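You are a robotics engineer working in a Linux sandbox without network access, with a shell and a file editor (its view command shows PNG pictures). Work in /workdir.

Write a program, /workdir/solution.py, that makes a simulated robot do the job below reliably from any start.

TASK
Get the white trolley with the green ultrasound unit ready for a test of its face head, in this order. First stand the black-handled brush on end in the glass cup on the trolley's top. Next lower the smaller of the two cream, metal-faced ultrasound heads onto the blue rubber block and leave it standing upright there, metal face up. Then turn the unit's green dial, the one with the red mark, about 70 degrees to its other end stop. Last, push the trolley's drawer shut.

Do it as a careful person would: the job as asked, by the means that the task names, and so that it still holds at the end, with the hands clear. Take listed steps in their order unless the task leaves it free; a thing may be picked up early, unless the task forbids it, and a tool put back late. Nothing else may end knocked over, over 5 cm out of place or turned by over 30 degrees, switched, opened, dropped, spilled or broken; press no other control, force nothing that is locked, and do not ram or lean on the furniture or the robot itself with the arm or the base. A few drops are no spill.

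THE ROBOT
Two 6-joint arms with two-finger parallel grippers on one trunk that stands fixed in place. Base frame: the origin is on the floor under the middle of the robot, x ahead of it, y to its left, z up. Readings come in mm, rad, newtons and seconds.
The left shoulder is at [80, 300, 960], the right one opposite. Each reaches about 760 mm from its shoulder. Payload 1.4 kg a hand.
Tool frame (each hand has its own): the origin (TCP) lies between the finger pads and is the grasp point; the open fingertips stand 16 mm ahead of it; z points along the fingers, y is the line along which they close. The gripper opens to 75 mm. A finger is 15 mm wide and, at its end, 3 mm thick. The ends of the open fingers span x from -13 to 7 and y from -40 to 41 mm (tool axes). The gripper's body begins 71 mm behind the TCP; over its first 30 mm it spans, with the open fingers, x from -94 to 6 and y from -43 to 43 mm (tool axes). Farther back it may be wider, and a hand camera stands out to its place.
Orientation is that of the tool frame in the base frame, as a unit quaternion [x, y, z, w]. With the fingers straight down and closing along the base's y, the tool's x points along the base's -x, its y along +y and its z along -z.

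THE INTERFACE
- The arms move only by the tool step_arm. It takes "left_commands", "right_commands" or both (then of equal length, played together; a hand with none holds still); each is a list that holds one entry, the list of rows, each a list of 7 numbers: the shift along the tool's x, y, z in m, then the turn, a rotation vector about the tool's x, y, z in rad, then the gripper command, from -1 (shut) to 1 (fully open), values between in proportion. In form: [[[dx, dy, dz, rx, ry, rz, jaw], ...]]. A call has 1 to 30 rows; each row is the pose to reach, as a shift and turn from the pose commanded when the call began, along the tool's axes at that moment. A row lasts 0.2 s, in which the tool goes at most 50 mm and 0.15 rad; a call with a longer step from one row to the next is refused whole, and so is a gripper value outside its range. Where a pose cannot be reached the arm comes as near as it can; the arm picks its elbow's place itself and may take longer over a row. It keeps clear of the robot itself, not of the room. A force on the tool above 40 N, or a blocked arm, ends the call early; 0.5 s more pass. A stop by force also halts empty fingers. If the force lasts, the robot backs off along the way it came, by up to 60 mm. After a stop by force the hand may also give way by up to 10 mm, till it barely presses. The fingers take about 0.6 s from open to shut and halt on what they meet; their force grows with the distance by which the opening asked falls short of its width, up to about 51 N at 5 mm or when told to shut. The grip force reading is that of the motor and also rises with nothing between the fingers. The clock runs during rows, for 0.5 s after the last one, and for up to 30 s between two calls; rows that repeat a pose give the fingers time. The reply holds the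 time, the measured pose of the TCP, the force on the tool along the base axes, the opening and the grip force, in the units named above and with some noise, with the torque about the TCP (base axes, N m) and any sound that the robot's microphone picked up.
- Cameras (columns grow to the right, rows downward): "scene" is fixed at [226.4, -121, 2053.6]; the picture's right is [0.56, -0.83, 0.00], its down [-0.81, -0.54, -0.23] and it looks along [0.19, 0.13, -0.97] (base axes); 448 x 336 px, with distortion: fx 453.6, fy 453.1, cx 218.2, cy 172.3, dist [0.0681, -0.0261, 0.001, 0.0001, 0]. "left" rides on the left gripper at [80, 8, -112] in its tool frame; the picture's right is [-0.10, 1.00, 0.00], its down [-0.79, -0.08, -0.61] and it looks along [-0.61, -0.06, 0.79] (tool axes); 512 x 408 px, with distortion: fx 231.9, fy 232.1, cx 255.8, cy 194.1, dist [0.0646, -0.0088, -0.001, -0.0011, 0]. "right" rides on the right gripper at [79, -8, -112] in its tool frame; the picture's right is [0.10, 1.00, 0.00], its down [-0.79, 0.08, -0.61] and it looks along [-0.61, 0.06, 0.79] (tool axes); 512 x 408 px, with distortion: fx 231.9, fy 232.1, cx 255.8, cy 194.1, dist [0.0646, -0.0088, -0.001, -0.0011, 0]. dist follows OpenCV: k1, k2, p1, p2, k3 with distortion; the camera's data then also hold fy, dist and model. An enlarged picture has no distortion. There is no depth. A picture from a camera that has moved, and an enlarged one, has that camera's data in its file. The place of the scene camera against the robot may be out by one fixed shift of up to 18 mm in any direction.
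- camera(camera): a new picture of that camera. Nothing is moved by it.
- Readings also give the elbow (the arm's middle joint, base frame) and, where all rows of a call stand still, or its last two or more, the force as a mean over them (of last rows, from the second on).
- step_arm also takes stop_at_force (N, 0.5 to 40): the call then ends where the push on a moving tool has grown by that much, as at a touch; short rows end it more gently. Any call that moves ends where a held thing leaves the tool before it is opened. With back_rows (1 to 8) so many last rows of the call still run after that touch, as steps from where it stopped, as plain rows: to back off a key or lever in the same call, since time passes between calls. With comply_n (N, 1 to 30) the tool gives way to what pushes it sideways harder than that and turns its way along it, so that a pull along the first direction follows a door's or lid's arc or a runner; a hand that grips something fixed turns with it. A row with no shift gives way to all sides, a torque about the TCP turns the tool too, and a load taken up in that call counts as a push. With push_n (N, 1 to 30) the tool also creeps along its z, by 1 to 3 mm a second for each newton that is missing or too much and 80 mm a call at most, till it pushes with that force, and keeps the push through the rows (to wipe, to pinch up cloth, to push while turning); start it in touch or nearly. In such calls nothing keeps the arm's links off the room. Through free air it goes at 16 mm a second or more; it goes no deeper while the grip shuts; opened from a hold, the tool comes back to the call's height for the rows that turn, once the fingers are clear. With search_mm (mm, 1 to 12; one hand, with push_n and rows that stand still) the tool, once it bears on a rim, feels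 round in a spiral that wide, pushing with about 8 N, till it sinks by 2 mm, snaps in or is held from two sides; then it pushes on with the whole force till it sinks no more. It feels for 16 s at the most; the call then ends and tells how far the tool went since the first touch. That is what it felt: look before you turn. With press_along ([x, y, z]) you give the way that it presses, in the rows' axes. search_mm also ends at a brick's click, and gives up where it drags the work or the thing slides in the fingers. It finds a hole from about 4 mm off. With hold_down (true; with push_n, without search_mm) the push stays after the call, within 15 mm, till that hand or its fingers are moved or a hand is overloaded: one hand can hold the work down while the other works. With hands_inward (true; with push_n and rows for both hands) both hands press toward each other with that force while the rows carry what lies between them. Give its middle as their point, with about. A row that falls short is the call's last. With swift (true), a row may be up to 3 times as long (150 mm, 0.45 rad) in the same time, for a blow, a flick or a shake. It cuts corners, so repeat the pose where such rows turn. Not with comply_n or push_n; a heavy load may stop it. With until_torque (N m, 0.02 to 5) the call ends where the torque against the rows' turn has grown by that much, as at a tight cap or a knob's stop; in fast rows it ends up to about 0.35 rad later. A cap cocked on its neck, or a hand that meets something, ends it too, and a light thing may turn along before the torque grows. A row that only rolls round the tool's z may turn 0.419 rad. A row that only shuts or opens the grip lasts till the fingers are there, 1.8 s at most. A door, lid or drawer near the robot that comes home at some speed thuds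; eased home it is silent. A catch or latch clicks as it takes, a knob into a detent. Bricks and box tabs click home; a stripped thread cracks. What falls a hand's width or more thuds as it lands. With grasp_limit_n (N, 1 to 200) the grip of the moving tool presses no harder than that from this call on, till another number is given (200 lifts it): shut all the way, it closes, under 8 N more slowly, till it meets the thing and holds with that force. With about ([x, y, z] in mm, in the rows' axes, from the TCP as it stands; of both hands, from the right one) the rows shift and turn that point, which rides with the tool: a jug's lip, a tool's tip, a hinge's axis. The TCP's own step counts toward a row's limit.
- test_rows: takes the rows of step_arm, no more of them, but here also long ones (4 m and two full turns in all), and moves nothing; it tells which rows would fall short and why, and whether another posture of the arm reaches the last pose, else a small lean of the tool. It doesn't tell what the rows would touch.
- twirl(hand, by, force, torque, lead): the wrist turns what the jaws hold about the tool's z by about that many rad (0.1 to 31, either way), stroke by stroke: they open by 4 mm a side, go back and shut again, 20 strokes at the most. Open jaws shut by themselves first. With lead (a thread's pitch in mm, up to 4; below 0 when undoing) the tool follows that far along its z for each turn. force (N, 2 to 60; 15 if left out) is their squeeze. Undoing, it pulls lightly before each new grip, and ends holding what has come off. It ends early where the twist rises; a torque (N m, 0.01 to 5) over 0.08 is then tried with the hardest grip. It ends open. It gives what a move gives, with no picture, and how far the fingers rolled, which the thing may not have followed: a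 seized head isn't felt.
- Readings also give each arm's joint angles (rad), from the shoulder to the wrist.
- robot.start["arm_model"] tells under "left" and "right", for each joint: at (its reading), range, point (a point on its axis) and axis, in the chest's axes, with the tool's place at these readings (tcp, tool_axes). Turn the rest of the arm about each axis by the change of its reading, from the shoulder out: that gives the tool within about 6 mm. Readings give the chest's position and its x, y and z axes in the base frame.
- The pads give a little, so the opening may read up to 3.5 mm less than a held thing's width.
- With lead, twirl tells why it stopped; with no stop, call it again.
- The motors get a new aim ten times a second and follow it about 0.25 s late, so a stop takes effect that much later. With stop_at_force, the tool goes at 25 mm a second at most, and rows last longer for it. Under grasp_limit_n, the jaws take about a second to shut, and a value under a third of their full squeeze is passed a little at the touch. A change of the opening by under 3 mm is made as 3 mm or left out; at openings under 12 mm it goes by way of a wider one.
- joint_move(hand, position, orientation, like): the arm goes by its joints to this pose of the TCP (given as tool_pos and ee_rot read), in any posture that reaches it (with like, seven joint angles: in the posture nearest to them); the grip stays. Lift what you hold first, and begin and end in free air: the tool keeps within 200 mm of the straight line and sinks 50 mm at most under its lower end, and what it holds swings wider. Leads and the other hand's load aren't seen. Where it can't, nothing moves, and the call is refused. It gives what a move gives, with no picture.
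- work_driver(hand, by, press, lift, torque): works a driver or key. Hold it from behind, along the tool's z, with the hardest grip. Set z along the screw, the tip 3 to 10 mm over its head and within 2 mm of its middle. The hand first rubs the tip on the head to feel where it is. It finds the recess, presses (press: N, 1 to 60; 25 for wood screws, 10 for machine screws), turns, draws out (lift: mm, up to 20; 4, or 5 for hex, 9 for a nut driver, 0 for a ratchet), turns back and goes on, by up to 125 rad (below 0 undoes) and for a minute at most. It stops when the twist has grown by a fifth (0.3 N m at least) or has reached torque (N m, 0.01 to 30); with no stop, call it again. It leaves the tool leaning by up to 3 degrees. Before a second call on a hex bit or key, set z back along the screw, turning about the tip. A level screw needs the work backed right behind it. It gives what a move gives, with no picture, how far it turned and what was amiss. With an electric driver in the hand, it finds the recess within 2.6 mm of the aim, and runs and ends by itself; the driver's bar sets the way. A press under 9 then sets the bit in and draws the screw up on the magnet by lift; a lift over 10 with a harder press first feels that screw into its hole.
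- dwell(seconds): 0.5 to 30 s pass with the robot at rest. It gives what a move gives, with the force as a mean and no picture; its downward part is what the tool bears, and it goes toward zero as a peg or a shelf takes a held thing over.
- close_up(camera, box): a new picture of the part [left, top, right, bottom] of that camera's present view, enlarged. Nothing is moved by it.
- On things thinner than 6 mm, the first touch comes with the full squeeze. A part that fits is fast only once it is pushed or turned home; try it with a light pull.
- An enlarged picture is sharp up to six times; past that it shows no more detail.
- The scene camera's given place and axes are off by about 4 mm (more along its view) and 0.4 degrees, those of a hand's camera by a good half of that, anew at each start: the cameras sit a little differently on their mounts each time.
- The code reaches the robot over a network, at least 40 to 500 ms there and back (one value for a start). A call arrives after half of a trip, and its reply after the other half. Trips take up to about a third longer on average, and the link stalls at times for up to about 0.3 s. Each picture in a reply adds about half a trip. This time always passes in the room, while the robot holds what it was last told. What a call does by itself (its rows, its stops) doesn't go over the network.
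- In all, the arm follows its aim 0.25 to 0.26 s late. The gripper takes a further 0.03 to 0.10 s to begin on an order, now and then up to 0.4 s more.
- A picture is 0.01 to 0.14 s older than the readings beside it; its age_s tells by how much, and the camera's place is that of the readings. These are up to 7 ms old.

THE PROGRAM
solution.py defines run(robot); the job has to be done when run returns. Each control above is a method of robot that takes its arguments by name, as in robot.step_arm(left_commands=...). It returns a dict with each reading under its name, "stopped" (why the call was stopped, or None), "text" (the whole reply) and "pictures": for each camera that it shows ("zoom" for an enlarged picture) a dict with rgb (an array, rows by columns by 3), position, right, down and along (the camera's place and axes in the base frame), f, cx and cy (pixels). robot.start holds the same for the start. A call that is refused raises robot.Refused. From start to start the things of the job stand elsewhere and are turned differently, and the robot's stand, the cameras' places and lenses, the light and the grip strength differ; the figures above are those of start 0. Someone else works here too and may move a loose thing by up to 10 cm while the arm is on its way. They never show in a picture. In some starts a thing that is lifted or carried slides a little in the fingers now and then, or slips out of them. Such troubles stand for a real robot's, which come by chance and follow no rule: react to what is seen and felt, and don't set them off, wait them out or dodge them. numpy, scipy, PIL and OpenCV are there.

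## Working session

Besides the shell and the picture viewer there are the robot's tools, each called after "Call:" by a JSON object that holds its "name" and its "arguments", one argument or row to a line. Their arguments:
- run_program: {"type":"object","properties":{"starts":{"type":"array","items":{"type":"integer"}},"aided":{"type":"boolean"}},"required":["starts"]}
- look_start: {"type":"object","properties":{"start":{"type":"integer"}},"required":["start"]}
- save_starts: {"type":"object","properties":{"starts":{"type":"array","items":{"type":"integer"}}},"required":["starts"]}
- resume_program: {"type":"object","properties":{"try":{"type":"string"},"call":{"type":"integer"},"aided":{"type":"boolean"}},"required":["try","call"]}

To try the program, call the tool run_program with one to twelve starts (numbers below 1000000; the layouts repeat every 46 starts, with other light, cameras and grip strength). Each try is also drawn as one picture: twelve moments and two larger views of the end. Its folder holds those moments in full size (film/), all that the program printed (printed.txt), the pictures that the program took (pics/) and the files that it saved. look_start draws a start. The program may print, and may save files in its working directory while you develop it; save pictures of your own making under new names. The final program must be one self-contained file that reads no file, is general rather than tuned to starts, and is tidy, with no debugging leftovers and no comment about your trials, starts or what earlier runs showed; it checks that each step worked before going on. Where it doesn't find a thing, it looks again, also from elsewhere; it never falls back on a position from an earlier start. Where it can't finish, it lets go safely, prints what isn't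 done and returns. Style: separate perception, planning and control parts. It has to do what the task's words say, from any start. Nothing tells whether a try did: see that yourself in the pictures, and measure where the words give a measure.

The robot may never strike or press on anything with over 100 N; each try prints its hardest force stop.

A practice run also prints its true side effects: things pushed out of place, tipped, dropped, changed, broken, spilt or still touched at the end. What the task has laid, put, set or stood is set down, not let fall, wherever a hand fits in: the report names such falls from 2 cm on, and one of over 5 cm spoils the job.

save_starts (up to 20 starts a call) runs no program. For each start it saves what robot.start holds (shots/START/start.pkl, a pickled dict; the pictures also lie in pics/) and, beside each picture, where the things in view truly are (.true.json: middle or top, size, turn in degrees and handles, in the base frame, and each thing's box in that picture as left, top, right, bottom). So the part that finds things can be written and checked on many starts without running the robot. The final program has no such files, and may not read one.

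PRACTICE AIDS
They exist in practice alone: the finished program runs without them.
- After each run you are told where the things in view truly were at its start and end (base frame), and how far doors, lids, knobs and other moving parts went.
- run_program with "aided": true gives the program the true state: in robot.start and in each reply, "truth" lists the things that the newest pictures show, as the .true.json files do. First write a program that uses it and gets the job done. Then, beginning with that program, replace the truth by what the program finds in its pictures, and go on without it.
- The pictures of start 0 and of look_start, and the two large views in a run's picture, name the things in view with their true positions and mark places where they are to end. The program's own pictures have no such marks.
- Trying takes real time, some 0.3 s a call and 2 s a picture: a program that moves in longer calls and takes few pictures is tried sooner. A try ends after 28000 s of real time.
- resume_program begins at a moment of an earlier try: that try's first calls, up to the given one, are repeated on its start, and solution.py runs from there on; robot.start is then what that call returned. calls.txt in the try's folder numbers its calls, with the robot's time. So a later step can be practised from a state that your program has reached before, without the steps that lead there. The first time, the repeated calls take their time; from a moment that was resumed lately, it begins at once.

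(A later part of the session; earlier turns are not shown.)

```bash
cd /workdir && cat src/4_things.py
```

```text
# ======================================================================================================================
# Perception: the things, found by matching coloured shapes
# ======================================================================================================================

def ramp(value, none, full):
    return np.clip((value - none) / (full - none), 0, 1)


class View:
    """A picture whose camera pose is known, read as how well each pixel fits each named tint."""

    def __init__(self, picture, camera, white=None):
        picture.pose, self.picture, self.eye = camera, picture, camera[:3, 3]
        self.rays = picture.rays(np.dstack(np.meshgrid(*[np.arange(n) for n in picture.size])), camera)
        entry = ray_entry(self.eye, self.rays, SOLIDS)
        solid, depth = entry.argmin(-1), entry.min(-1)
        shown = depth < picture.cover
        self.depth = np.minimum(picture.cover, depth).astype(np.float32)
        self.before_unit = (shown & (solid == 0)).astype(np.float32)
        pale = picture.colour[shown & (solid >= 1) & (solid <= 4)]
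        if white is None or len(pale) > 2000:
            pale = pale if len(pale) > 100 else picture.colour.reshape(-1, 3)
            white = np.median(pale[pale[:, 0] >= np.percentile(pale[:, 0], 60)], 0)
        self.white, self.tints = white, {}

    def behind(self, boxes):
        """The same view, with what lies behind these boxes left out."""
        view = copy.copy(self)
        if len(boxes):
            view.depth = np.minimum(self.depth, ray_entry(self.eye, self.rays, boxes).min(-1)).astype(np.float32)
        return view

    def tint(self, name):
        if name not in self.tints:
            light, green, blue = np.moveaxis(self.picture.colour - self.white, 2, 0)
            tinged = ramp(green, .025, .06)
            self.tints[name] = {
                'plain': lambda: (1 - tinged) * ramp(np.abs(blue + .02), .2, .1) * ramp(light, -1.2, -.8),
                'sage': lambda: tinged * ramp(np.abs(blue), .2, .1),
                'blue': lambda: ramp(blue, .12, .26),
                'amber': lambda: ramp(blue, -.1, -.2) * ramp(green, -.035, -.01) * ramp(light, -.2, -.4),
                'clear': lambda: 1 - self.tint('amber'),
                'gold': lambda: ramp(blue, -.15, -.32) * ramp(green, .025, .055),
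                'hair': lambda: ramp(blue, -.06, -.14) * ramp(light, -.8, -.5),
                'dark': lambda: ramp(self.hollows(light), .15, .55) * (1 - tinged) * ramp(blue, -.45, -.25),
                'black': lambda: ramp(light, -.5, -1.),
                'pale': lambda: 1 - self.tint('black'),
                'red': lambda: ramp(blue, -.15, -.4) * ramp(green, .12, .04)}[name]().astype(np.float32)
        return self.tints[name]

    def hollows(self, light):
        """How much darker each pixel is than its surroundings, for things up to a finger wide."""
        near = np.percentile(self.depth[self.depth > 0], 10)
        size = int(np.clip(26 * self.picture.f / near, 7, 90)) | 1
        return cv2.morphologyEx(light, cv2.MORPH_BLACKHAT, np.ones((size, size), np.uint8))

    def compare(self, patches, poses, most):
        """Per pose and patch: area that faces the camera, area in view, area of the right tint, and evidence."""
        eyes, sums = carry(inverse(poses), [self.eye]), []
        for name, points, normals, area in patches:
            stride = max(round(sum(len(patch[1]) for patch in patches) / most), 1)
            points, normals = points[::stride], normals[::stride]
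            pixels, depth = self.picture.project(points, inverse(poses) @ self.picture.pose)
            front = np.maximum((normals * unit(eyes - points)).sum(-1), 0) * area * stride
            shown = front * (sample(self.depth, pixels, False) > depth - 6) * (depth > 20)
            right = shown * sample(self.tint(name), pixels)
            telling = float(name != 'clear')
            if name in ('sage', 'plain'):
                before_unit = sample(self.before_unit, pixels)
                telling = 1 - before_unit if name == 'sage' else before_unit
            sums.append([front.sum(-1), shown.sum(-1), right.sum(-1), (right * (1 + telling) - shown).sum(-1)])
        return np.array(sums)

    def trace(self, outline, poses):
        """Per pose: the length of the outline in view, and how much of it has an edge of the picture along it."""
        points, tangents, lengths = outline.seen_from(carry(inverse(poses), [self.eye]))
        cameras = inverse(poses) @ self.picture.pose
        pixels, depth = self.picture.project(points, cameras)
        across = unit(self.picture.project(points + tangents, cameras)[0] - pixels)[..., ::-1] * (1, -1)
        for side in (-3.5, 3.5):
            lengths = lengths * (sample(self.depth, pixels + side * across, False) > depth - 8) * (depth > 20)
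        sharp = 0
        for gap in (1, 3):
            inner, outer = (sample(self.picture.colour, pixels + side * across) for side in (-gap, gap))
            step = length((inner - outer) * np.float32([1, 3, 1.5]))
            sharp = sharp + step / (step + 0.12) / 2
        return np.array([lengths.sum(-1), (lengths * sharp).sum(-1)])

    def evidence(self, shape, poses, most):
        total = self.compare(shape.patches, poses, most)[:, 3].sum(0)
        return total + np.array([-9, 30]) @ self.trace(shape.outline, poses) if shape.outline else total


class Match:
    """The pose of a shape that best explains some views, out of a family of poses."""

    def __init__(self, views, shape, place, candidates, steps, rng, reluctance=0.):
        def evidence(values, most):
            parts = np.array_split(values, len(values) * (most + 400) // 400000 + 1)
            found = [weights @ [view.evidence(shape, place(*part.T), most) for view in views] for part in parts]
            return np.concatenate(found) - reluctance * length(values / steps)

        middle = place(*candidates.T)[:, :3, 3].mean(0)
        weights = np.array([1 / (1 + (length(view.eye - middle) / 350) ** 2) for view in views])
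        scores, results = evidence(candidates, 250), []
        for _ in range(3):
            values = candidates[scores.argmax()]
            scores[(np.abs(candidates - values) < 3.5 * np.array(steps)).all(1)] = -np.inf
            spread = np.diag(np.square(steps, dtype=float))
            for _ in range(2 + 2 * len(steps)):
                tries = rng.multivariate_normal(values, spread, 30 * len(steps) + 10)
                better = tries[np.argsort(-evidence(tries, 1000))[:2 * len(steps) + 3]] - values
                values, spread = values + better.mean(0), 0.3 * spread + 0.7 * better.T @ better / len(better)
            results.append((evidence(values[None], 5000)[0], values))
        self.score, self.values = max(results, key=lambda result: result[0])
        self.pose = place(*self.values)
        sums = np.array([view.compare(shape.patches, self.pose[None], 5000)[..., 0] for view in views])
        tints = np.array([patch[0] for patch in shape.patches])
        front, shown, right = np.stack([sums[:, tints == name, :3].sum(1) for name in dict.fromkeys(tints)], 1).T
        self.shown = (shown / (front + 1e-6)).max(1)
        self.fit = right @ weights / (shown @ weights + 1e-6)
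        if shape.outline:
            shown, sharp = np.array([view.trace(shape.outline, self.pose[None])[:, 0] for view in views]).T
            self.shown = np.r_[self.shown, shown.max() / 400]
            self.fit = np.r_[self.fit, sharp @ weights / (shown @ weights + 1e-6)]

    def sure(self, shown, fit):
        """Whether enough of each tint and of the outline is in view, and enough of that looks right."""
        return bool((self.shown >= shown).all() and (self.fit >= fit).all())


def standing(x, y, yaw=0., z=TOP):
    return shift(x, y, z) @ spin(Z, yaw)


def free_spots(step, radius):
    """Places on the trolley's top, beside or before the unit, for the middle of a thing."""
    spots = grid(np.arange(BOARD[0], BOARD[1], step), np.arange(BOARD[2], BOARD[3], step))
    return spots[(spots[:, X] < UNIT[0] - radius) | (spots[:, Y] < UNIT[2] - radius)]


def find_head(views, rng, z=TOP):
    return Match(views, HEAD, lambda x, y: standing(x, y, 0., z), free_spots(5, 15), (4, 4), rng)


def find_fallen_head(views, rng):
    def place(x, y, yaw):
        return shift(x, y, ground(y) + 21.5) @ spin(Z, yaw) @ spin(Y, 85.6 * DEG) @ shift(z=-80)

    spots = np.r_[free_spots(12, 15), grid(np.arange(-220, 221, 12), np.arange(-176, -16, 12))]
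    candidates = np.concatenate([np.c_[spots, np.full(len(spots), yaw * DEG)] for yaw in range(0, 360, 15)])
    return Match(views, HEAD, place, candidates, (6, 6, 8 * DEG), rng)


def find_cup(views, rng):
    return Match(views, CUP, standing, free_spots(8, 25), (6, 6), rng)


def find_block(views, rng):
    spots = free_spots(10, 35)
    candidates = np.concatenate([np.c_[spots, np.full(len(spots), yaw * DEG)] for yaw in (-30, 0, 30)])
    return Match(views, BLOCK, standing, candidates, (7, 7, 10 * DEG), rng)


def lying_brush(x, y, yaw):
    """The brush with its ferrule over a point and its bristles pointing that way."""
    z = ground(y - (FERRULE - BRUSH_LENGTH / 2) * np.sin(yaw)) + 5
    return shift(x, y, z) @ spin(Z, yaw) @ spin(Y, np.pi / 2) @ shift(z=-FERRULE)


def gold_rays(view):
    """Rays from the camera to the largest golden patches."""
    _, _, stats, middles = cv2.connectedComponentsWithStats((view.tint('gold') > .5).astype(np.uint8))
    largest = 1 + np.argsort(-stats[1:, cv2.CC_STAT_AREA])[:8]
    return view.picture.rays(middles[largest], view.picture.pose)


def find_lying_brush(views, rng):
    spots = [view.eye + ray * (z + 5 - view.eye[Z]) / ray[Z]
             for view in views for ray in gold_rays(view) if ray[Z] < 0 for z in (TOP, TRAY)]
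    spots = [spot for spot in spots if spot[Z] > TOP or spot[Y] < 25] or [(0, 0)]
    candidates = np.array([(*spot[:2], yaw * DEG) for spot in spots for yaw in range(0, 360, 2)])
    return Match(views, BRUSH, lying_brush, candidates, (3, 3, 2 * DEG), rng)


def find_held(views, shape, tool, held, rng):
    """A thing between the fingers, which may have slid along the pads and pivoted on them."""
    def place(x, y, z, turn):
        return tool @ shift(x, y, z + 8) @ spin(Y, turn) @ shift(z=-8) @ held

    candidates = grid(np.arange(-24, 25, 4), [0], np.arange(-8, 25, 4), np.arange(-30, 31, 3) * DEG)
    return Match(views, shape, place, candidates, (3, 1, 3, 2 * DEG), rng, 25)


def find_standing_brush(views, cup, bristles_down, rng):
    """The brush from a point of the cup's floor up through a point of its mouth."""
    def inside(x, y, z, radius):
        pull = radius / np.maximum(np.hypot(x, y), radius)
        return vectors(x * pull, y * pull, z)

    def place(x, y, mouth_x, mouth_y):
        foot, mouth = inside(x, y, CUP_FLOOR + 2, 27), inside(mouth_x, mouth_y, CUP_HEIGHT, 31)
        return cup @ facing(foot, mouth - foot, (1, 0, 0)) @ brush_end(bristles_down)

    x, y, around = grid(*[np.arange(-24, 25, 8)] * 2, np.arange(0, 360, 10) * DEG).T
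    candidates = np.c_[x, y, 26 * np.cos(around), 26 * np.sin(around)][np.hypot(x, y) < 28]
    return Match(views, BRUSH, place, candidates, (5, 5, 3, 3), rng)


def brush_end(bristles_down):
    """The brush's frame moved to the end that goes into the cup."""
    return shift(z=BRUSH_LENGTH) @ spin(X, np.pi) if bristles_down else np.eye(4)


def on_front(point, turn=0.):
    """A frame on the trolley's front: z toward the viewer, y up and then turned clockwise."""
    return pose(place=point) @ spin(X, np.pi / 2) @ spin(Z, -turn)


def find_mark(views):
    """How far clockwise from upright the dial's red mark points, by the most frontal view that shows all of it."""
    for view in sorted(views, key=lambda view: -unit(DIAL - view.eye)[Y]):
        sight = unit(DIAL - view.eye)
        depth = (DIAL[Y] - view.eye[Y]) / np.maximum(view.rays[..., Y], 1e-3)
        spots = view.eye + view.rays * depth[..., None] - DIAL
        red = (view.tint('red') > .5) & (length(spots) < 25) & (view.depth > depth - 15)
        if sight[Y] > 0.2 and red.sum() > 20:
            smear = MARK_HEIGHT * sight[[X, Z]] / sight[Y]
            squares, axes = np.linalg.eigh(12 * np.cov(spots[red][:, [X, Z]].T) - np.outer(smear, smear))
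            if squares[0] < 4.5 ** 2 and 7 ** 2 < squares[1] < 13 ** 2:
                return np.arctan(axes[0, 1] / axes[1, 1])
    return None


def find_drawer(views, rng):
    return Match(views, DRAWER_KNOB, lambda out: on_front(KNOB - vectors(0, out, 0)),
                 grid(np.arange(-6, DRAWER_TRAVEL, 2)), [2], rng)
```

```bash
cd /workdir && cat src/5_planning.py
```

```text
# ======================================================================================================================
# Planning
# ======================================================================================================================

Plan = namedtuple('Plan', 'cost index tools joints clearance')
Move = namedtuple('Move', 'cost side pick place')


def cheapest(options):
    return min(filter(None, options), key=lambda option: option.cost, default=None)


def post(x, y, low, high, radius, half=0.):
    """An obstacle: a box with its upright sides pushed out by a radius."""
    return [x - half, x + half, y - half, y + half, low, high, radius]


def obstacles(things, drawer):
    """What the arms keep clear of, by name, from the known poses of things and how far the drawer is out."""
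    room = {
        'board': [[-280, 280, -14, 380, 0, TOP, 0]],
        'unit': [[-148, 238, 73, 309, TOP, 1033, 12], PANEL + [0]] + [post(b[X], 63, 846, 868, 0, 8) for b in BUTTONS],
        'dial': [[159, 181, 40, 59, 842, 864, 0]],
        'frame': [[-301, -280, -21, 385, 0, 825, 0], [280, 301, -21, 385, 0, 825, 0],
                  [-155, 235, 205, 290, 1033, 1195, 0], [-280, -160, 255, 380, TOP, 835, 0]],
        'drawer': [[*wall, 0] for wall in drawer_walls(drawer)],
        'tray': [[-276, 276, DRAWER_FRONT[2] - drawer, -14, 637, TRAY + 13, 0]],
        'knob': [[-15, 15, KNOB[Y] - drawer, -14, 693, 723, 0]],
        'surroundings': [[-3000, 3000, 430, 3000, 0, 3000, 0], [380, 3000, -3000, 3000, 0, 3000, 0],
                         [-3000, 3000, -3000, 3000, 0, 590, 0]]}
    for name, frame in things.items():
        x, y, z = frame[:3, 3]
        if name == 'cup':
            room[name] = [post(x, y, z, z + CUP_HEIGHT, 32)]
        elif name == 'block':
            room[name] = [post(x, y, z, z + BLOCK_HEIGHT, 20, 28)]
        else:
            balls = carry_balls(frame, BALLS[name])
            room[name] = [post(x, y, z - r * .7, z + r * .7, r) for x, y, z, r in balls]
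            if name == 'head' and not lies(frame):
                room['head margin'] = [post(x, y, z, z + HEAD_HEIGHT + 3, 30)]
    return room


class Planner:
    """Reach, clearance and routes of one arm, in true joint angles and the trolley's frame."""

    def __init__(self, arm, calibration, room, other, opening, load=NO_BALLS):
        self.arm, self.calibration, self.trolley = arm, calibration, calibration.trolley()
        self.room, self.other, self.opening, self.loaded = room, other, opening, len(load) > 0
        offsets = calibration.offsets(arm.side)
        self.low, self.high = arm.low + np.maximum(offsets, 0) + 0.04, arm.high + np.minimum(offsets, 0) - 0.04
        self.least_bend = 0.18 + max(offsets[2], 0)
        self.names = np.array([name for name, solids in room.items() for _ in solids])
        self.solids = np.array([solid for solids in room.values() for solid in solids], np.float32)
        x, y, z = calibration.mounts['scene'][:3, 3]
        self.trunk = np.array(TRUNK + [post(x, y, z - 100, z + 500, 90)], np.float32)
        fingers = finger_balls(opening)
        self.balls = LINK_BALLS + [np.concatenate([PALM_BALLS, fingers, load])]
        self.contact = np.r_[np.zeros(sum(map(len, LINK_BALLS)) + len(PALM_BALLS), bool),
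                             (fingers[:, Z] > -35) & (not self.loaded), np.ones(len(load), bool)]

    def without(self, name, load=NO_BALLS):
        room = {key: solids for key, solids in self.room.items() if name not in key}
        return Planner(self.arm, self.calibration, room, self.other, self.opening, load)

    def holding(self, name, held):
        """The planner for when this thing is in the hand, at that pose in the tool's frame."""
        return self.without(name, carry_balls(held, BALLS[name]))

    def tools(self, q):
        return inverse(self.trolley) @ self.arm.tool(q)

    def joints(self, tools):
        """Joint angles for tool poses, and how much (rad) is left to the nearest limit."""
        q, bend = self.arm.solve(self.trolley @ tools)
        return q, np.minimum(np.minimum(q - self.low, self.high - q).min(-1), (bend - self.least_bend) / 2)

    def clearance(self, q, touching=()):
        """The least gap to anything; the load, or else the fingertips, may meet what is named as touching."""
        balls = self.arm.balls(q, self.balls, inverse(self.trolley))
        gaps = solid_gaps(balls[..., :3], self.solids) - balls[..., 3:]
        gaps[..., np.outer(self.contact, np.isin(self.names, touching))] = 1e3
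        return np.minimum(gaps.min((-1, -2)), np.minimum(self.own_clearance(q, 0), self.own_clearance(q, 1)))

    def own_clearance(self, q, as_read):
        """The least gap to the robot itself, either truly or as the robot reckons it from its readings."""
        other, other_q = self.other
        balls = self.arm.balls(q - as_read * self.calibration.offsets(self.arm.side), ROUGH_BALLS)
        others = other.balls(other_q - as_read * self.calibration.offsets(other.side), ROUGH_BALLS)
        upper, fore, hand = len(ROUGH_BALLS[0]), len(ROUGH_BALLS[1]), len(ROUGH_BALLS[-1])
        trunk = solid_gaps(balls[..., upper:, :3], self.trunk) - balls[..., upper:, 3:]
        return np.min([trunk.min((-1, -2)), ball_gaps(balls[..., upper:, :], others) - 10,
                       ball_gaps(balls[..., -hand:, :], balls[..., :upper + fore, :]) + 25], 0)

    def best(self, paths, costs, least, ample, touching=()):
        """The cheapest of many tool paths that can be reached and stay clear; tight ones cost more."""
        q, spare = self.joints(paths)
        spare = np.where((np.abs(np.diff(q, axis=1)) < 0.7).all((1, 2)), spare.min(1), -1)
        costs = costs + 12 * np.maximum(0.15 - spare, 0)
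        order, plan = np.argsort(np.where(spare > 0, costs, np.inf))[:min((spare > 0).sum(), 2400)], None
        for first in range(0, len(order), 60):
            batch = order[first:first + 60]
            if plan and costs[batch[0]] >= plan.cost:
                break
            clear = self.clearance(q[batch], touching).min(1)
            total = np.where(clear > least, costs[batch] + 3 * ramp(clear, ample, least) ** 2, np.inf)
            k = total.argmin()
            if total[k] < (plan.cost if plan else np.inf):
                plan = Plan(total[k], batch[k], paths[batch[k]], q[batch[k]], clear[k])
        return plan

    def route(self, start, goal, margin, rng):
        """Joint waypoints from start to goal that keep the margin, except close to tight ends; None if none."""
        ends, way = np.array([start, goal]), None
        room = np.minimum(self.clearance(ends), margin) - 4

        def free(q):
            return self.clearance(q) > np.minimum((room + 40 * length(q[:, None] - ends)).min(1), margin)

        def passable(a, b):
            q = np.linspace(a, b, int(np.abs(b - a).sum() / 0.04) + 2)
            return free(q[::6]).all() and free(q).all()

        def usable(nodes, count):
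            nodes = np.clip(nodes, self.low + 0.02, self.high - 0.02)
            reached, spare = self.joints(self.tools(nodes))
            nodes = nodes[(spare > 0) & (np.abs(reached - nodes).max(1) < 1e-3)]
            return nodes[free(nodes)][:count]

        if passable(start, goal):
            return ends
        rounds = 3
        for spread in (.1, .2, .08, .5, .35, .15):
            guide = ends if way is None else way
            away = self.tools(ends)[np.arange(80) % 2] @ shift(z=-rng.uniform(0, 280, 80))
            away = usable(self.joints(shift(*rng.normal((0, 0, 30), 150 * spread, (80, 3)).T) @ away)[0], 30)
            pool = np.r_[guide, away] if way is None else guide
            first = rng.integers(len(pool) - 1, size=200)
            between = pool[first] + rng.uniform(size=(200, 1)) * (pool[first + 1] - pool[first])
            nodes = np.r_[ends, guide[1:-1], away, usable(between + rng.normal(0, spread, between.shape), 35)]
            a, b = np.triu_indices(len(nodes), 1)
            middles, costs = (nodes[a] + nodes[b]) / 2, np.zeros((len(nodes),) * 2)
            costs[a, b] = np.where(free(middles), self.effort(nodes[b] - nodes[a], middles), 0)
            found = shortest_way(nodes, costs + costs.T, passable)
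            way, rounds = (way, rounds) if found is None else (found, rounds - 1)
            if not rounds:
                break
        return way

    def effort(self, changes, middles):
        """The cost of legs of a route. A load is best kept low and over the trolley."""
        x, y, z = self.tools(middles)[:, :3, 3].T
        exposed = (np.maximum(z - 950, 0) + np.maximum(-y - 90, 0) + np.maximum(np.abs(x) - 270, 0)) / 100
        return length(changes * [1.5, 1.5, 1.2, .8, .8, .5]) * (1 + exposed * (1 if self.loaded else 0.1)) + 0.3


def shortest_way(nodes, costs, passable):
    """The cheapest way from the first node to the second; a cost of 0 means no leg. Legs are checked as needed."""
    checked = set()
    for _ in range(400):
        before, way = dijkstra(costs, indices=1, return_predecessors=True)[1], [0]
        if before[0] < 0:
            break
        while way[-1] != 1:
            way.append(before[way[-1]])
        for a, b in zip(way, way[1:]):
            if (a, b) not in checked and not passable(nodes[a], nodes[b]):
                costs[a, b] = costs[b, a] = 0
                break
            checked.add((a, b))
        else:
            return nodes[way]
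    return None


def ball_gaps(balls, others):
    """The least gap between two sets of balls."""
    apart = length(balls[..., :, None, :3] - others[..., None, :, :3])
    return (apart - balls[..., :, None, 3] - others[..., None, :, 3]).min((-1, -2))


def solid_gaps(points, solids):
    """Signed distance of points from each obstacle."""
    out = [np.maximum(solids[:, 2 * k] - points[..., k, None], points[..., k, None] - solids[:, 2 * k + 1])
           for k in (X, Y, Z)]
    flat = np.hypot(np.maximum(out[X], 0), np.maximum(out[Y], 0)) + np.minimum(np.maximum(out[X], out[Y]), 0)
    flat -= solids[:, 6]
    return np.hypot(np.maximum(flat, 0), np.maximum(out[Z], 0)) + np.minimum(np.maximum(flat, out[Z]), 0)


def in_sight(eyes, targets, boxes):
    """For each eye and target: whether no box is between them."""
    return np.array([ray_entry(eye, targets - eye, boxes).min(-1) > 0.97 for eye in eyes])


def plan_view(planner, now, targets, boxes, margin, avoid, rng, distance=(200, 420), along=None):
    """A pose from which the hand's camera sees the targets past its own fingers, unlike the poses to avoid.

    It looks along the given line, either way, as far as it can."""
    count, middle = 5000, targets.mean(0)
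    azimuth, rise = rng.uniform(0, 2 * np.pi, count), rng.uniform(15 * DEG, 75 * DEG, count)
    back = vectors(np.cos(azimuth) * np.cos(rise), np.sin(azimuth) * np.cos(rise), np.sin(rise))
    cameras = facing(middle + back * rng.uniform(*distance, (count, 1)), -back, rng.normal(size=(count, 3)))
    cameras = cameras @ spin(X, -rng.uniform(18, 28, count) * DEG)
    tools = cameras @ inverse(planner.calibration.mount(planner.arm.side))
    q, spare = planner.joints(tools)
    if not (spare > 0.05).any():
        return None
    cameras, tools, q = cameras[spare > 0.05], tools[spare > 0.05], q[spare > 0.05]

    def seen(points):
        local = carry(inverse(cameras), points)
        across, down = np.moveaxis(local[..., :2] / np.maximum(local[..., 2:], 1), -1, 0)
        framed = (np.abs(across) < 0.95) & (np.abs(down) < 0.75) & ((down < -0.17) | (np.abs(across) > 0.75))
        return (framed & in_sight(cameras[:, :3, 3], points, boxes)).mean(1)

    marks = np.r_[grid(PANEL[:2], [55], PANEL[4:]), grid(UNIT[:2], [55], (790, 1030)), [[45, 50, 857]]]
    head_on = ramp(unit(marks[-1] - cameras[:, :3, 3])[:, Y], 0, 0.45)
    costs = 12 * (1 - seen(targets)) + 4 * (1 - seen(marks) * (1 + head_on) / 2) + 0.4 * length(q - now)
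    costs += length(cameras[:, :3, 3] - middle) / 300 + 0.5 * length(q - planner.arm.rest)
    if along is not None:
        costs += 8 * (1 - np.abs(unit(cameras[:, :3, 3] - middle) @ along))
    for earlier in avoid:
        costs += 3 * np.exp(-length(q - earlier) ** 2 / 0.7)
    return planner.best(tools[:, None], costs, margin, margin + 15)


BRUSH_OPENING, HEAD_OPENING, NECK_OPENING, DIAL_OPENING = 28., 70., 52., 36.
HOVER, WIDE_OPEN = 27., 205.


def plan_brush_pick(planner, brush, along, tilt, flip):
    """Down onto a lying brush, that far from the handle's end and with the fingers tilted toward that end."""
    lean = np.arange(-45, 46, 5) * DEG
    axis = facing(carry(brush, [(0, 0, along)])[0], brush[:3, Z], -UP) @ spin(Z, lean)
    hand = spin(Y, np.pi / 2 + tilt) @ spin(Z, flip) @ shift(x=1, z=-FINGERTIP)
    lowest = carry(axis @ hand, grid((-8, 6), (-8, 8), [FINGERTIP]))[..., Z].min(1)
    grasps = axis @ shift(x=(lowest - axis[:, Z, 3] + 5) / np.cos(lean)) @ hand
    above = pose(place=150 * UP if in_drawer(brush) else 70 * unit(UP - grasps[:, :3, Z])) @ grasps
    costs = (lean / (14 * DEG)) ** 2 + (tilt / (35 * DEG)) ** 2
    touching = ('tray',) if in_drawer(brush) else ('board', 'drawer')
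    return planner.without('brush').best(slide(above, grasps, 6 if in_drawer(brush) else 3), costs, 4, 20, touching)


def overhang(name, frame):
    """How far a lying thing has to go toward the front to be out from under the unit or the trolley's top."""
    x, y, _, radius = carry_balls(frame, BALLS[name]).T
    edge = BOARD[2] if in_drawer(frame) else np.where(x > UNIT[0] - radius, PANEL[2], np.inf)
    return max((y + radius + 4 - edge).max(), 0)


def plan_brush_drag(planner, brush):
    """Shut fingertips onto a brush that lies hard by the unit or under its edge, toward the front with it, and up."""
    planner, body = planner.without('brush'), carry(brush, BALLS['brush'][:, :3])
    around = planner.without('board').without('unit').without('drawer').solids
    drags = vectors((0, 35, -35, 70, -70), min(14 - body[:, Y].mean(), -20), 0)
    swept = body[:, None, None] + drags * np.linspace(.2, 1, 5)[:, None, None]
    drag = drags[np.minimum(solid_gaps(swept, around).min((0, 1, 3)), 14).argmax()]
    along, lean, swing, flip = grid(np.arange(10, 161, 10), np.arange(30, 71, 10) * DEG, np.arange(-45, 46, 15) * DEG,
                                    (0, np.pi)).T
    spots = carry(brush, vectors(0, 0, along))
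    behind = np.minimum(UNIT[2] - 12 + 16 * lean - spots[:, Y], 6)
    on = pose(place=spots + vectors(0, behind, 7)) @ spin(Z, swing) @ spin(X, np.pi + lean) @ spin(Z, flip)
    on = on @ shift(x=1, z=-FINGERTIP)
    off = pose(place=drag) @ on
    paths = np.stack([shift(y=-55, z=45) @ on, shift(y=-8, z=9) @ on, on, off, shift(y=-5, z=45) @ off], 1)
    costs = ((along - 90) / 60) ** 2 + (swing / (30 * DEG)) ** 2 + ((lean - 50 * DEG) / (25 * DEG)) ** 2
    costs += ((6 - behind) / 3) ** 2 + 1e3 * (behind < -3) + ramp(off[:, Y, 3], -15, -35) * 5
    plan = planner.best(paths, costs, 3, 15, ('board', 'unit', 'drawer'))
    return plan if plan and plan.cost < 1e3 else None


def plan_brush_place(planner, cup, held, bristles_down, now=None):
    """Down into the cup, to where the brush leans away from the block, then the hand back."""
    planner, held = planner.holding('brush', held), held @ brush_end(bristles_down)
    azimuth, lean, roll = grid(np.arange(0, 181, 30), (6, 13, 20), np.arange(0, 360, 15)).T * DEG
    turn = spin(Z, azimuth) @ spin(Y, lean) @ spin(Z, roll)
    foot = cup @ spin(Z, azimuth) @ shift(x=-45 * np.tan(lean), z=CUP_FLOOR + 3)
    above = cup @ shift(z=CUP_HEIGHT + 30) @ turn @ inverse(held)
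    inside = pose(place=foot[:, :3, 3]) @ turn @ inverse(held)
    paths = np.concatenate([slide(above, inside, 3), (inside @ shift(z=-60))[:, None]], 1)
    costs = ((azimuth - np.pi / 2) / (80 * DEG)) ** 2 + ((lean - 12 * DEG) / (10 * DEG)) ** 2
    if now is not None:
        costs += length(planner.joints(above)[0] - now)
    return planner.best(paths, costs, 4, 20, ('cup', 'board', 'block'))


def plan_brush(planners, brush, cup, bristles_down):
    """The arm and its way to pick up the brush, such that it can then be put into the cup."""
    options = []
    for planner in planners:
        for along, tilt, flip in grid((108, 124) + (140, 152) * bristles_down, np.arange(0, 51, 10) * DEG, (0, np.pi)):
            grip = (BRUSH_LENGTH - along, -tilt, flip) if bristles_down else (along, tilt, flip)
            pick = plan_brush_pick(planner, brush, *grip)
            place = pick and plan_brush_place(planner, cup, inverse(pick.tools[-1]) @ brush, bristles_down)
            awkward = 6 * bristles_down + max(along - 124, 0) / 20
            options.append(place and Move(pick.cost + place.cost + awkward, planner.arm.side, pick, place))
    return cheapest(options)


def plan_brush_shift(planners, brush, cup):
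    """A move of the brush to another spot on the ledge; its cost includes the way on from there into the cup."""
    room, options = planners[0].without('brush').without('board').without('drawer'), []
    spots = [lying_brush(x, 8, yaw) for x, yaw in grid(np.arange(-20, 141, 40), (0, np.pi))]
    spots = [spot for spot in spots if solid_gaps(carry(spot, BALLS['brush'][:, :3]), room.solids).min() > 25]
    onward = [(plan_brush(planners, spot, cup, False), spot) for spot in spots]
    for planner in planners:
        for grip in grid((55, 85, 115), np.arange(-30, 31, 15) * DEG, (0, np.pi)):
            pick = plan_brush_pick(planner, brush, *grip)
            for then, spot in onward:
                place = pick and then and plan_brush_pick(planner, spot, *grip)
                if place:
                    cost = 1 + pick.cost + length(place.joints[0] - pick.joints[0]) + place.cost / 3 + then.cost
                    options.append(Move(cost, planner.arm.side, pick, place))
    return cheapest(options)


def plan_head_carry(planner, head, block, held):
    """The upright head up, round the unit's corner, over the block and down on it, then the hand back."""
    turn = np.arange(-90, 91, 15) * DEG
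    start, goal = head[:3, 3].copy(), block[:3, 3] + BLOCK_HEIGHT * UP
    if start[X] > UNIT[0] - 25:
        start[Y] = min(start[Y], PANEL[2] - 38)
    corner = np.array([min(start[X], UNIT[0] - 45), start[Y]])
    high = max(start[Z], goal[Z] + HOVER)
    stops = [(start, 0), ((*start[:2], high), 0), ((*corner, high), .5), ((*goal[:2], high), 1), (goal, 1)]
    yaw = np.arctan2(head[Y, X], head[X, X])
    paths = np.stack([shift(*place) @ spin(Z, yaw + turn * part) @ inverse(held) for place, part in stops], 1)
    paths = np.concatenate([paths, paths[:, -1:] @ shift(z=-75)], 1)
    return planner.holding('head', held).best(paths, (turn / (70 * DEG)) ** 2, 3, 20, ('board', 'block'))


def head_grips(fallen):
    """Tool poses in the head's frame, and their costs. It stands best held by the collar, with the camera under the
    hand, where it sees the whole head. Lying, it is taken by the neck."""
    azimuth, pitch, flip = grid(np.arange(0, 360, 10 if fallen else 15), np.arange(5 if fallen else 35, 76, 10),
                                (0, 180)).T * DEG
    grips = shift(z=68 if fallen else 122) @ spin(Z, azimuth) @ spin(Y, np.pi / 2 + pitch) @ spin(Z, flip)
    if fallen:
        return grips @ shift(x=3, z=-6), ((pitch - 25 * DEG) / (25 * DEG)) ** 2
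    return grips @ shift(x=8, z=4), ((pitch - 55 * DEG) / (25 * DEG)) ** 2 + 4 * (grips[:, Z, X] > 0)


def plan_head(planners, head, block):
    """The arm and its way to take the head such that it can then be set on the block; if fallen, it is stood up."""
    grips, costs = head_grips(lies(head))
    grasps, starts, touching, options = head @ grips, [head], ('head',), []
    paths = slide(grasps @ shift(z=-85), grasps, 3)
    if lies(head):
        above = (TOP + 85 - head[Z, 3]) * UP - 25 * grasps[:, :3, Z]
        paths, costs = slide(pose(place=above) @ grasps, grasps, 6), costs + (grasps[:, Z, Y] / 0.3) ** 2
        starts = block @ shift(z=BLOCK_HEIGHT + HOVER) @ spin(Z, np.arange(0, 360, 15) * DEG)
        touching += ('tray' if in_drawer(head) else 'board',)
    for planner in planners:
        untried = costs.copy()
        for _ in range(30 if lies(head) else 8):
            pick = planner.without('margin').best(paths, untried, 4, 20, touching)
            if not pick or pick.cost > 1e3:
                break
            untried[pick.index] = 1e3
            place = cheapest(plan_head_carry(planner, start, block, inverse(grips[pick.index])) for start in starts)
            options.append(place and Move(pick.cost + place.cost, planner.arm.side, pick, place))
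    return cheapest(options)


def plan_dial(planner, wanted):
    """In to pinch the dial, a stroke about its axis (clockwise above 0), as long as wanted if it can be, and out."""
    roll, tilt, stroke, bite = grid(np.arange(0, 360, 10) * DEG, np.arange(-60, 61, 10) * DEG,
                                    wanted * np.array([1, .7, .5, .35, .25]), (12, 8)).T
    reach = 7 * np.abs(np.sin(tilt)) * np.cos(tilt)
    hand = spin(X, np.pi) @ shift(z=bite - reach) @ spin(Y, tilt) @ shift(x=1, z=-FINGERTIP)
    turning = np.stack([on_front(DIAL, roll + stroke * part) @ hand for part in np.linspace(0, 1, 7)], 1)
    paths = np.concatenate([turning[:, :1] @ shift(z=-60), turning, turning[:, -1:] @ shift(z=-45)], 1)
    costs = (tilt / (25 * DEG)) ** 2 + 8 * (1 - stroke / wanted) + (12 - bite) / 4
    return planner.best(paths, costs, 2, 8, ('dial',))


def plan_dial_rub(planner, way):
    """For a dial too far off to pinch: a finger down onto its top, across it (clockwise for 1), up and away."""
    pitch, slant, roll, near, stroke = grid(*[np.arange(*span) * DEG for span in ((2, 21, 2), (8, 25), (0, 21, 10))],
                                            (1, -2), (14, 11, 8, 6)).T
    hand = spin(Z, slant) @ spin(Y, np.pi / 2 + pitch) @ spin(Z, roll) @ shift(-6, -DIAL_OPENING / 2 - 1.5, -FINGERTIP)
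    first, last = (near, near + stroke)[::int(way)]
    stops = [(-45, -20, 35), (first, 0, 14), (first, 0, 0), (last, 0, 0), (last - 3, 0, 16), (-45, -20, 35)]
    paths = np.stack([shift(*(DIAL + (0, 6, DIAL_RADIUS))) @ shift(*stop) @ hand for stop in stops], 1)
    return planner.best(paths, (14 - stroke) / 2 + (1 - near) / 2, 2, 10, ('dial',))


def plan_drawer_pull(planner, out, more):
    """Shut fingertips down behind the drawer's front, out with it, and up again."""
    x, swing, tilt, roll = grid(np.arange(-200, 201, 40), np.arange(-45, 46, 15) * DEG, np.arange(-30, 31, 15) * DEG,
                                np.arange(0, 360, 30) * DEG).T
    hook = shift(x, DRAWER_FRONT[3] - out + 24, 715) @ spin(Y, swing) @ spin(X, np.pi + tilt) @ spin(Z, roll)
    hook = hook @ shift(z=-FINGERTIP)
    paths = np.stack([shift(y=y, z=z) @ hook for y, z in ((0, 75), (0, 35), (0, 0), (-more - 18, 0), (5 - more, 0),
                                                         (5 - more, 75))], 1)
    costs = (swing / (30 * DEG)) ** 2 + ((tilt + 8 * DEG) / (12 * DEG)) ** 2 + (x / 150) ** 2 + hook[:, Y, X] + 1
    return planner.best(paths, costs, 6, 20, ('drawer',))


def plan_drawer(planner, out):
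    """Shut fingertips against the drawer's front, along with it and a little beyond its shut place."""
    x, swing, pitch, roll = grid([-220, -150, -90, -45, 45, 90], np.arange(-60, 61, 15) * DEG,
                                 np.arange(0, 61, 15) * DEG, np.arange(0, 360, 45) * DEG).T
    shut = shift(x, DRAWER_FRONT[2], 705) @ spin(Z, swing) @ spin(X, -np.pi / 2 - pitch) @ spin(Z, roll)
    shut = shut @ shift(z=-FINGERTIP)
    slant = np.arccos(shut[:, Y, Z])
    costs = (slant / (35 * DEG)) ** 2 + (x / 150) ** 2
    costs += np.where(planner.joints(shift(y=50) @ shut)[1] > 0, 0, 5)
    costs += np.where(planner.joints(shift(y=-out - 40) @ shut)[1] > 0, 0, 1e3)
    return planner.best(slide(shift(y=-out - 40) @ shut, shut, 4), costs, 8, 25, ('drawer', 'tray', 'board'))
```

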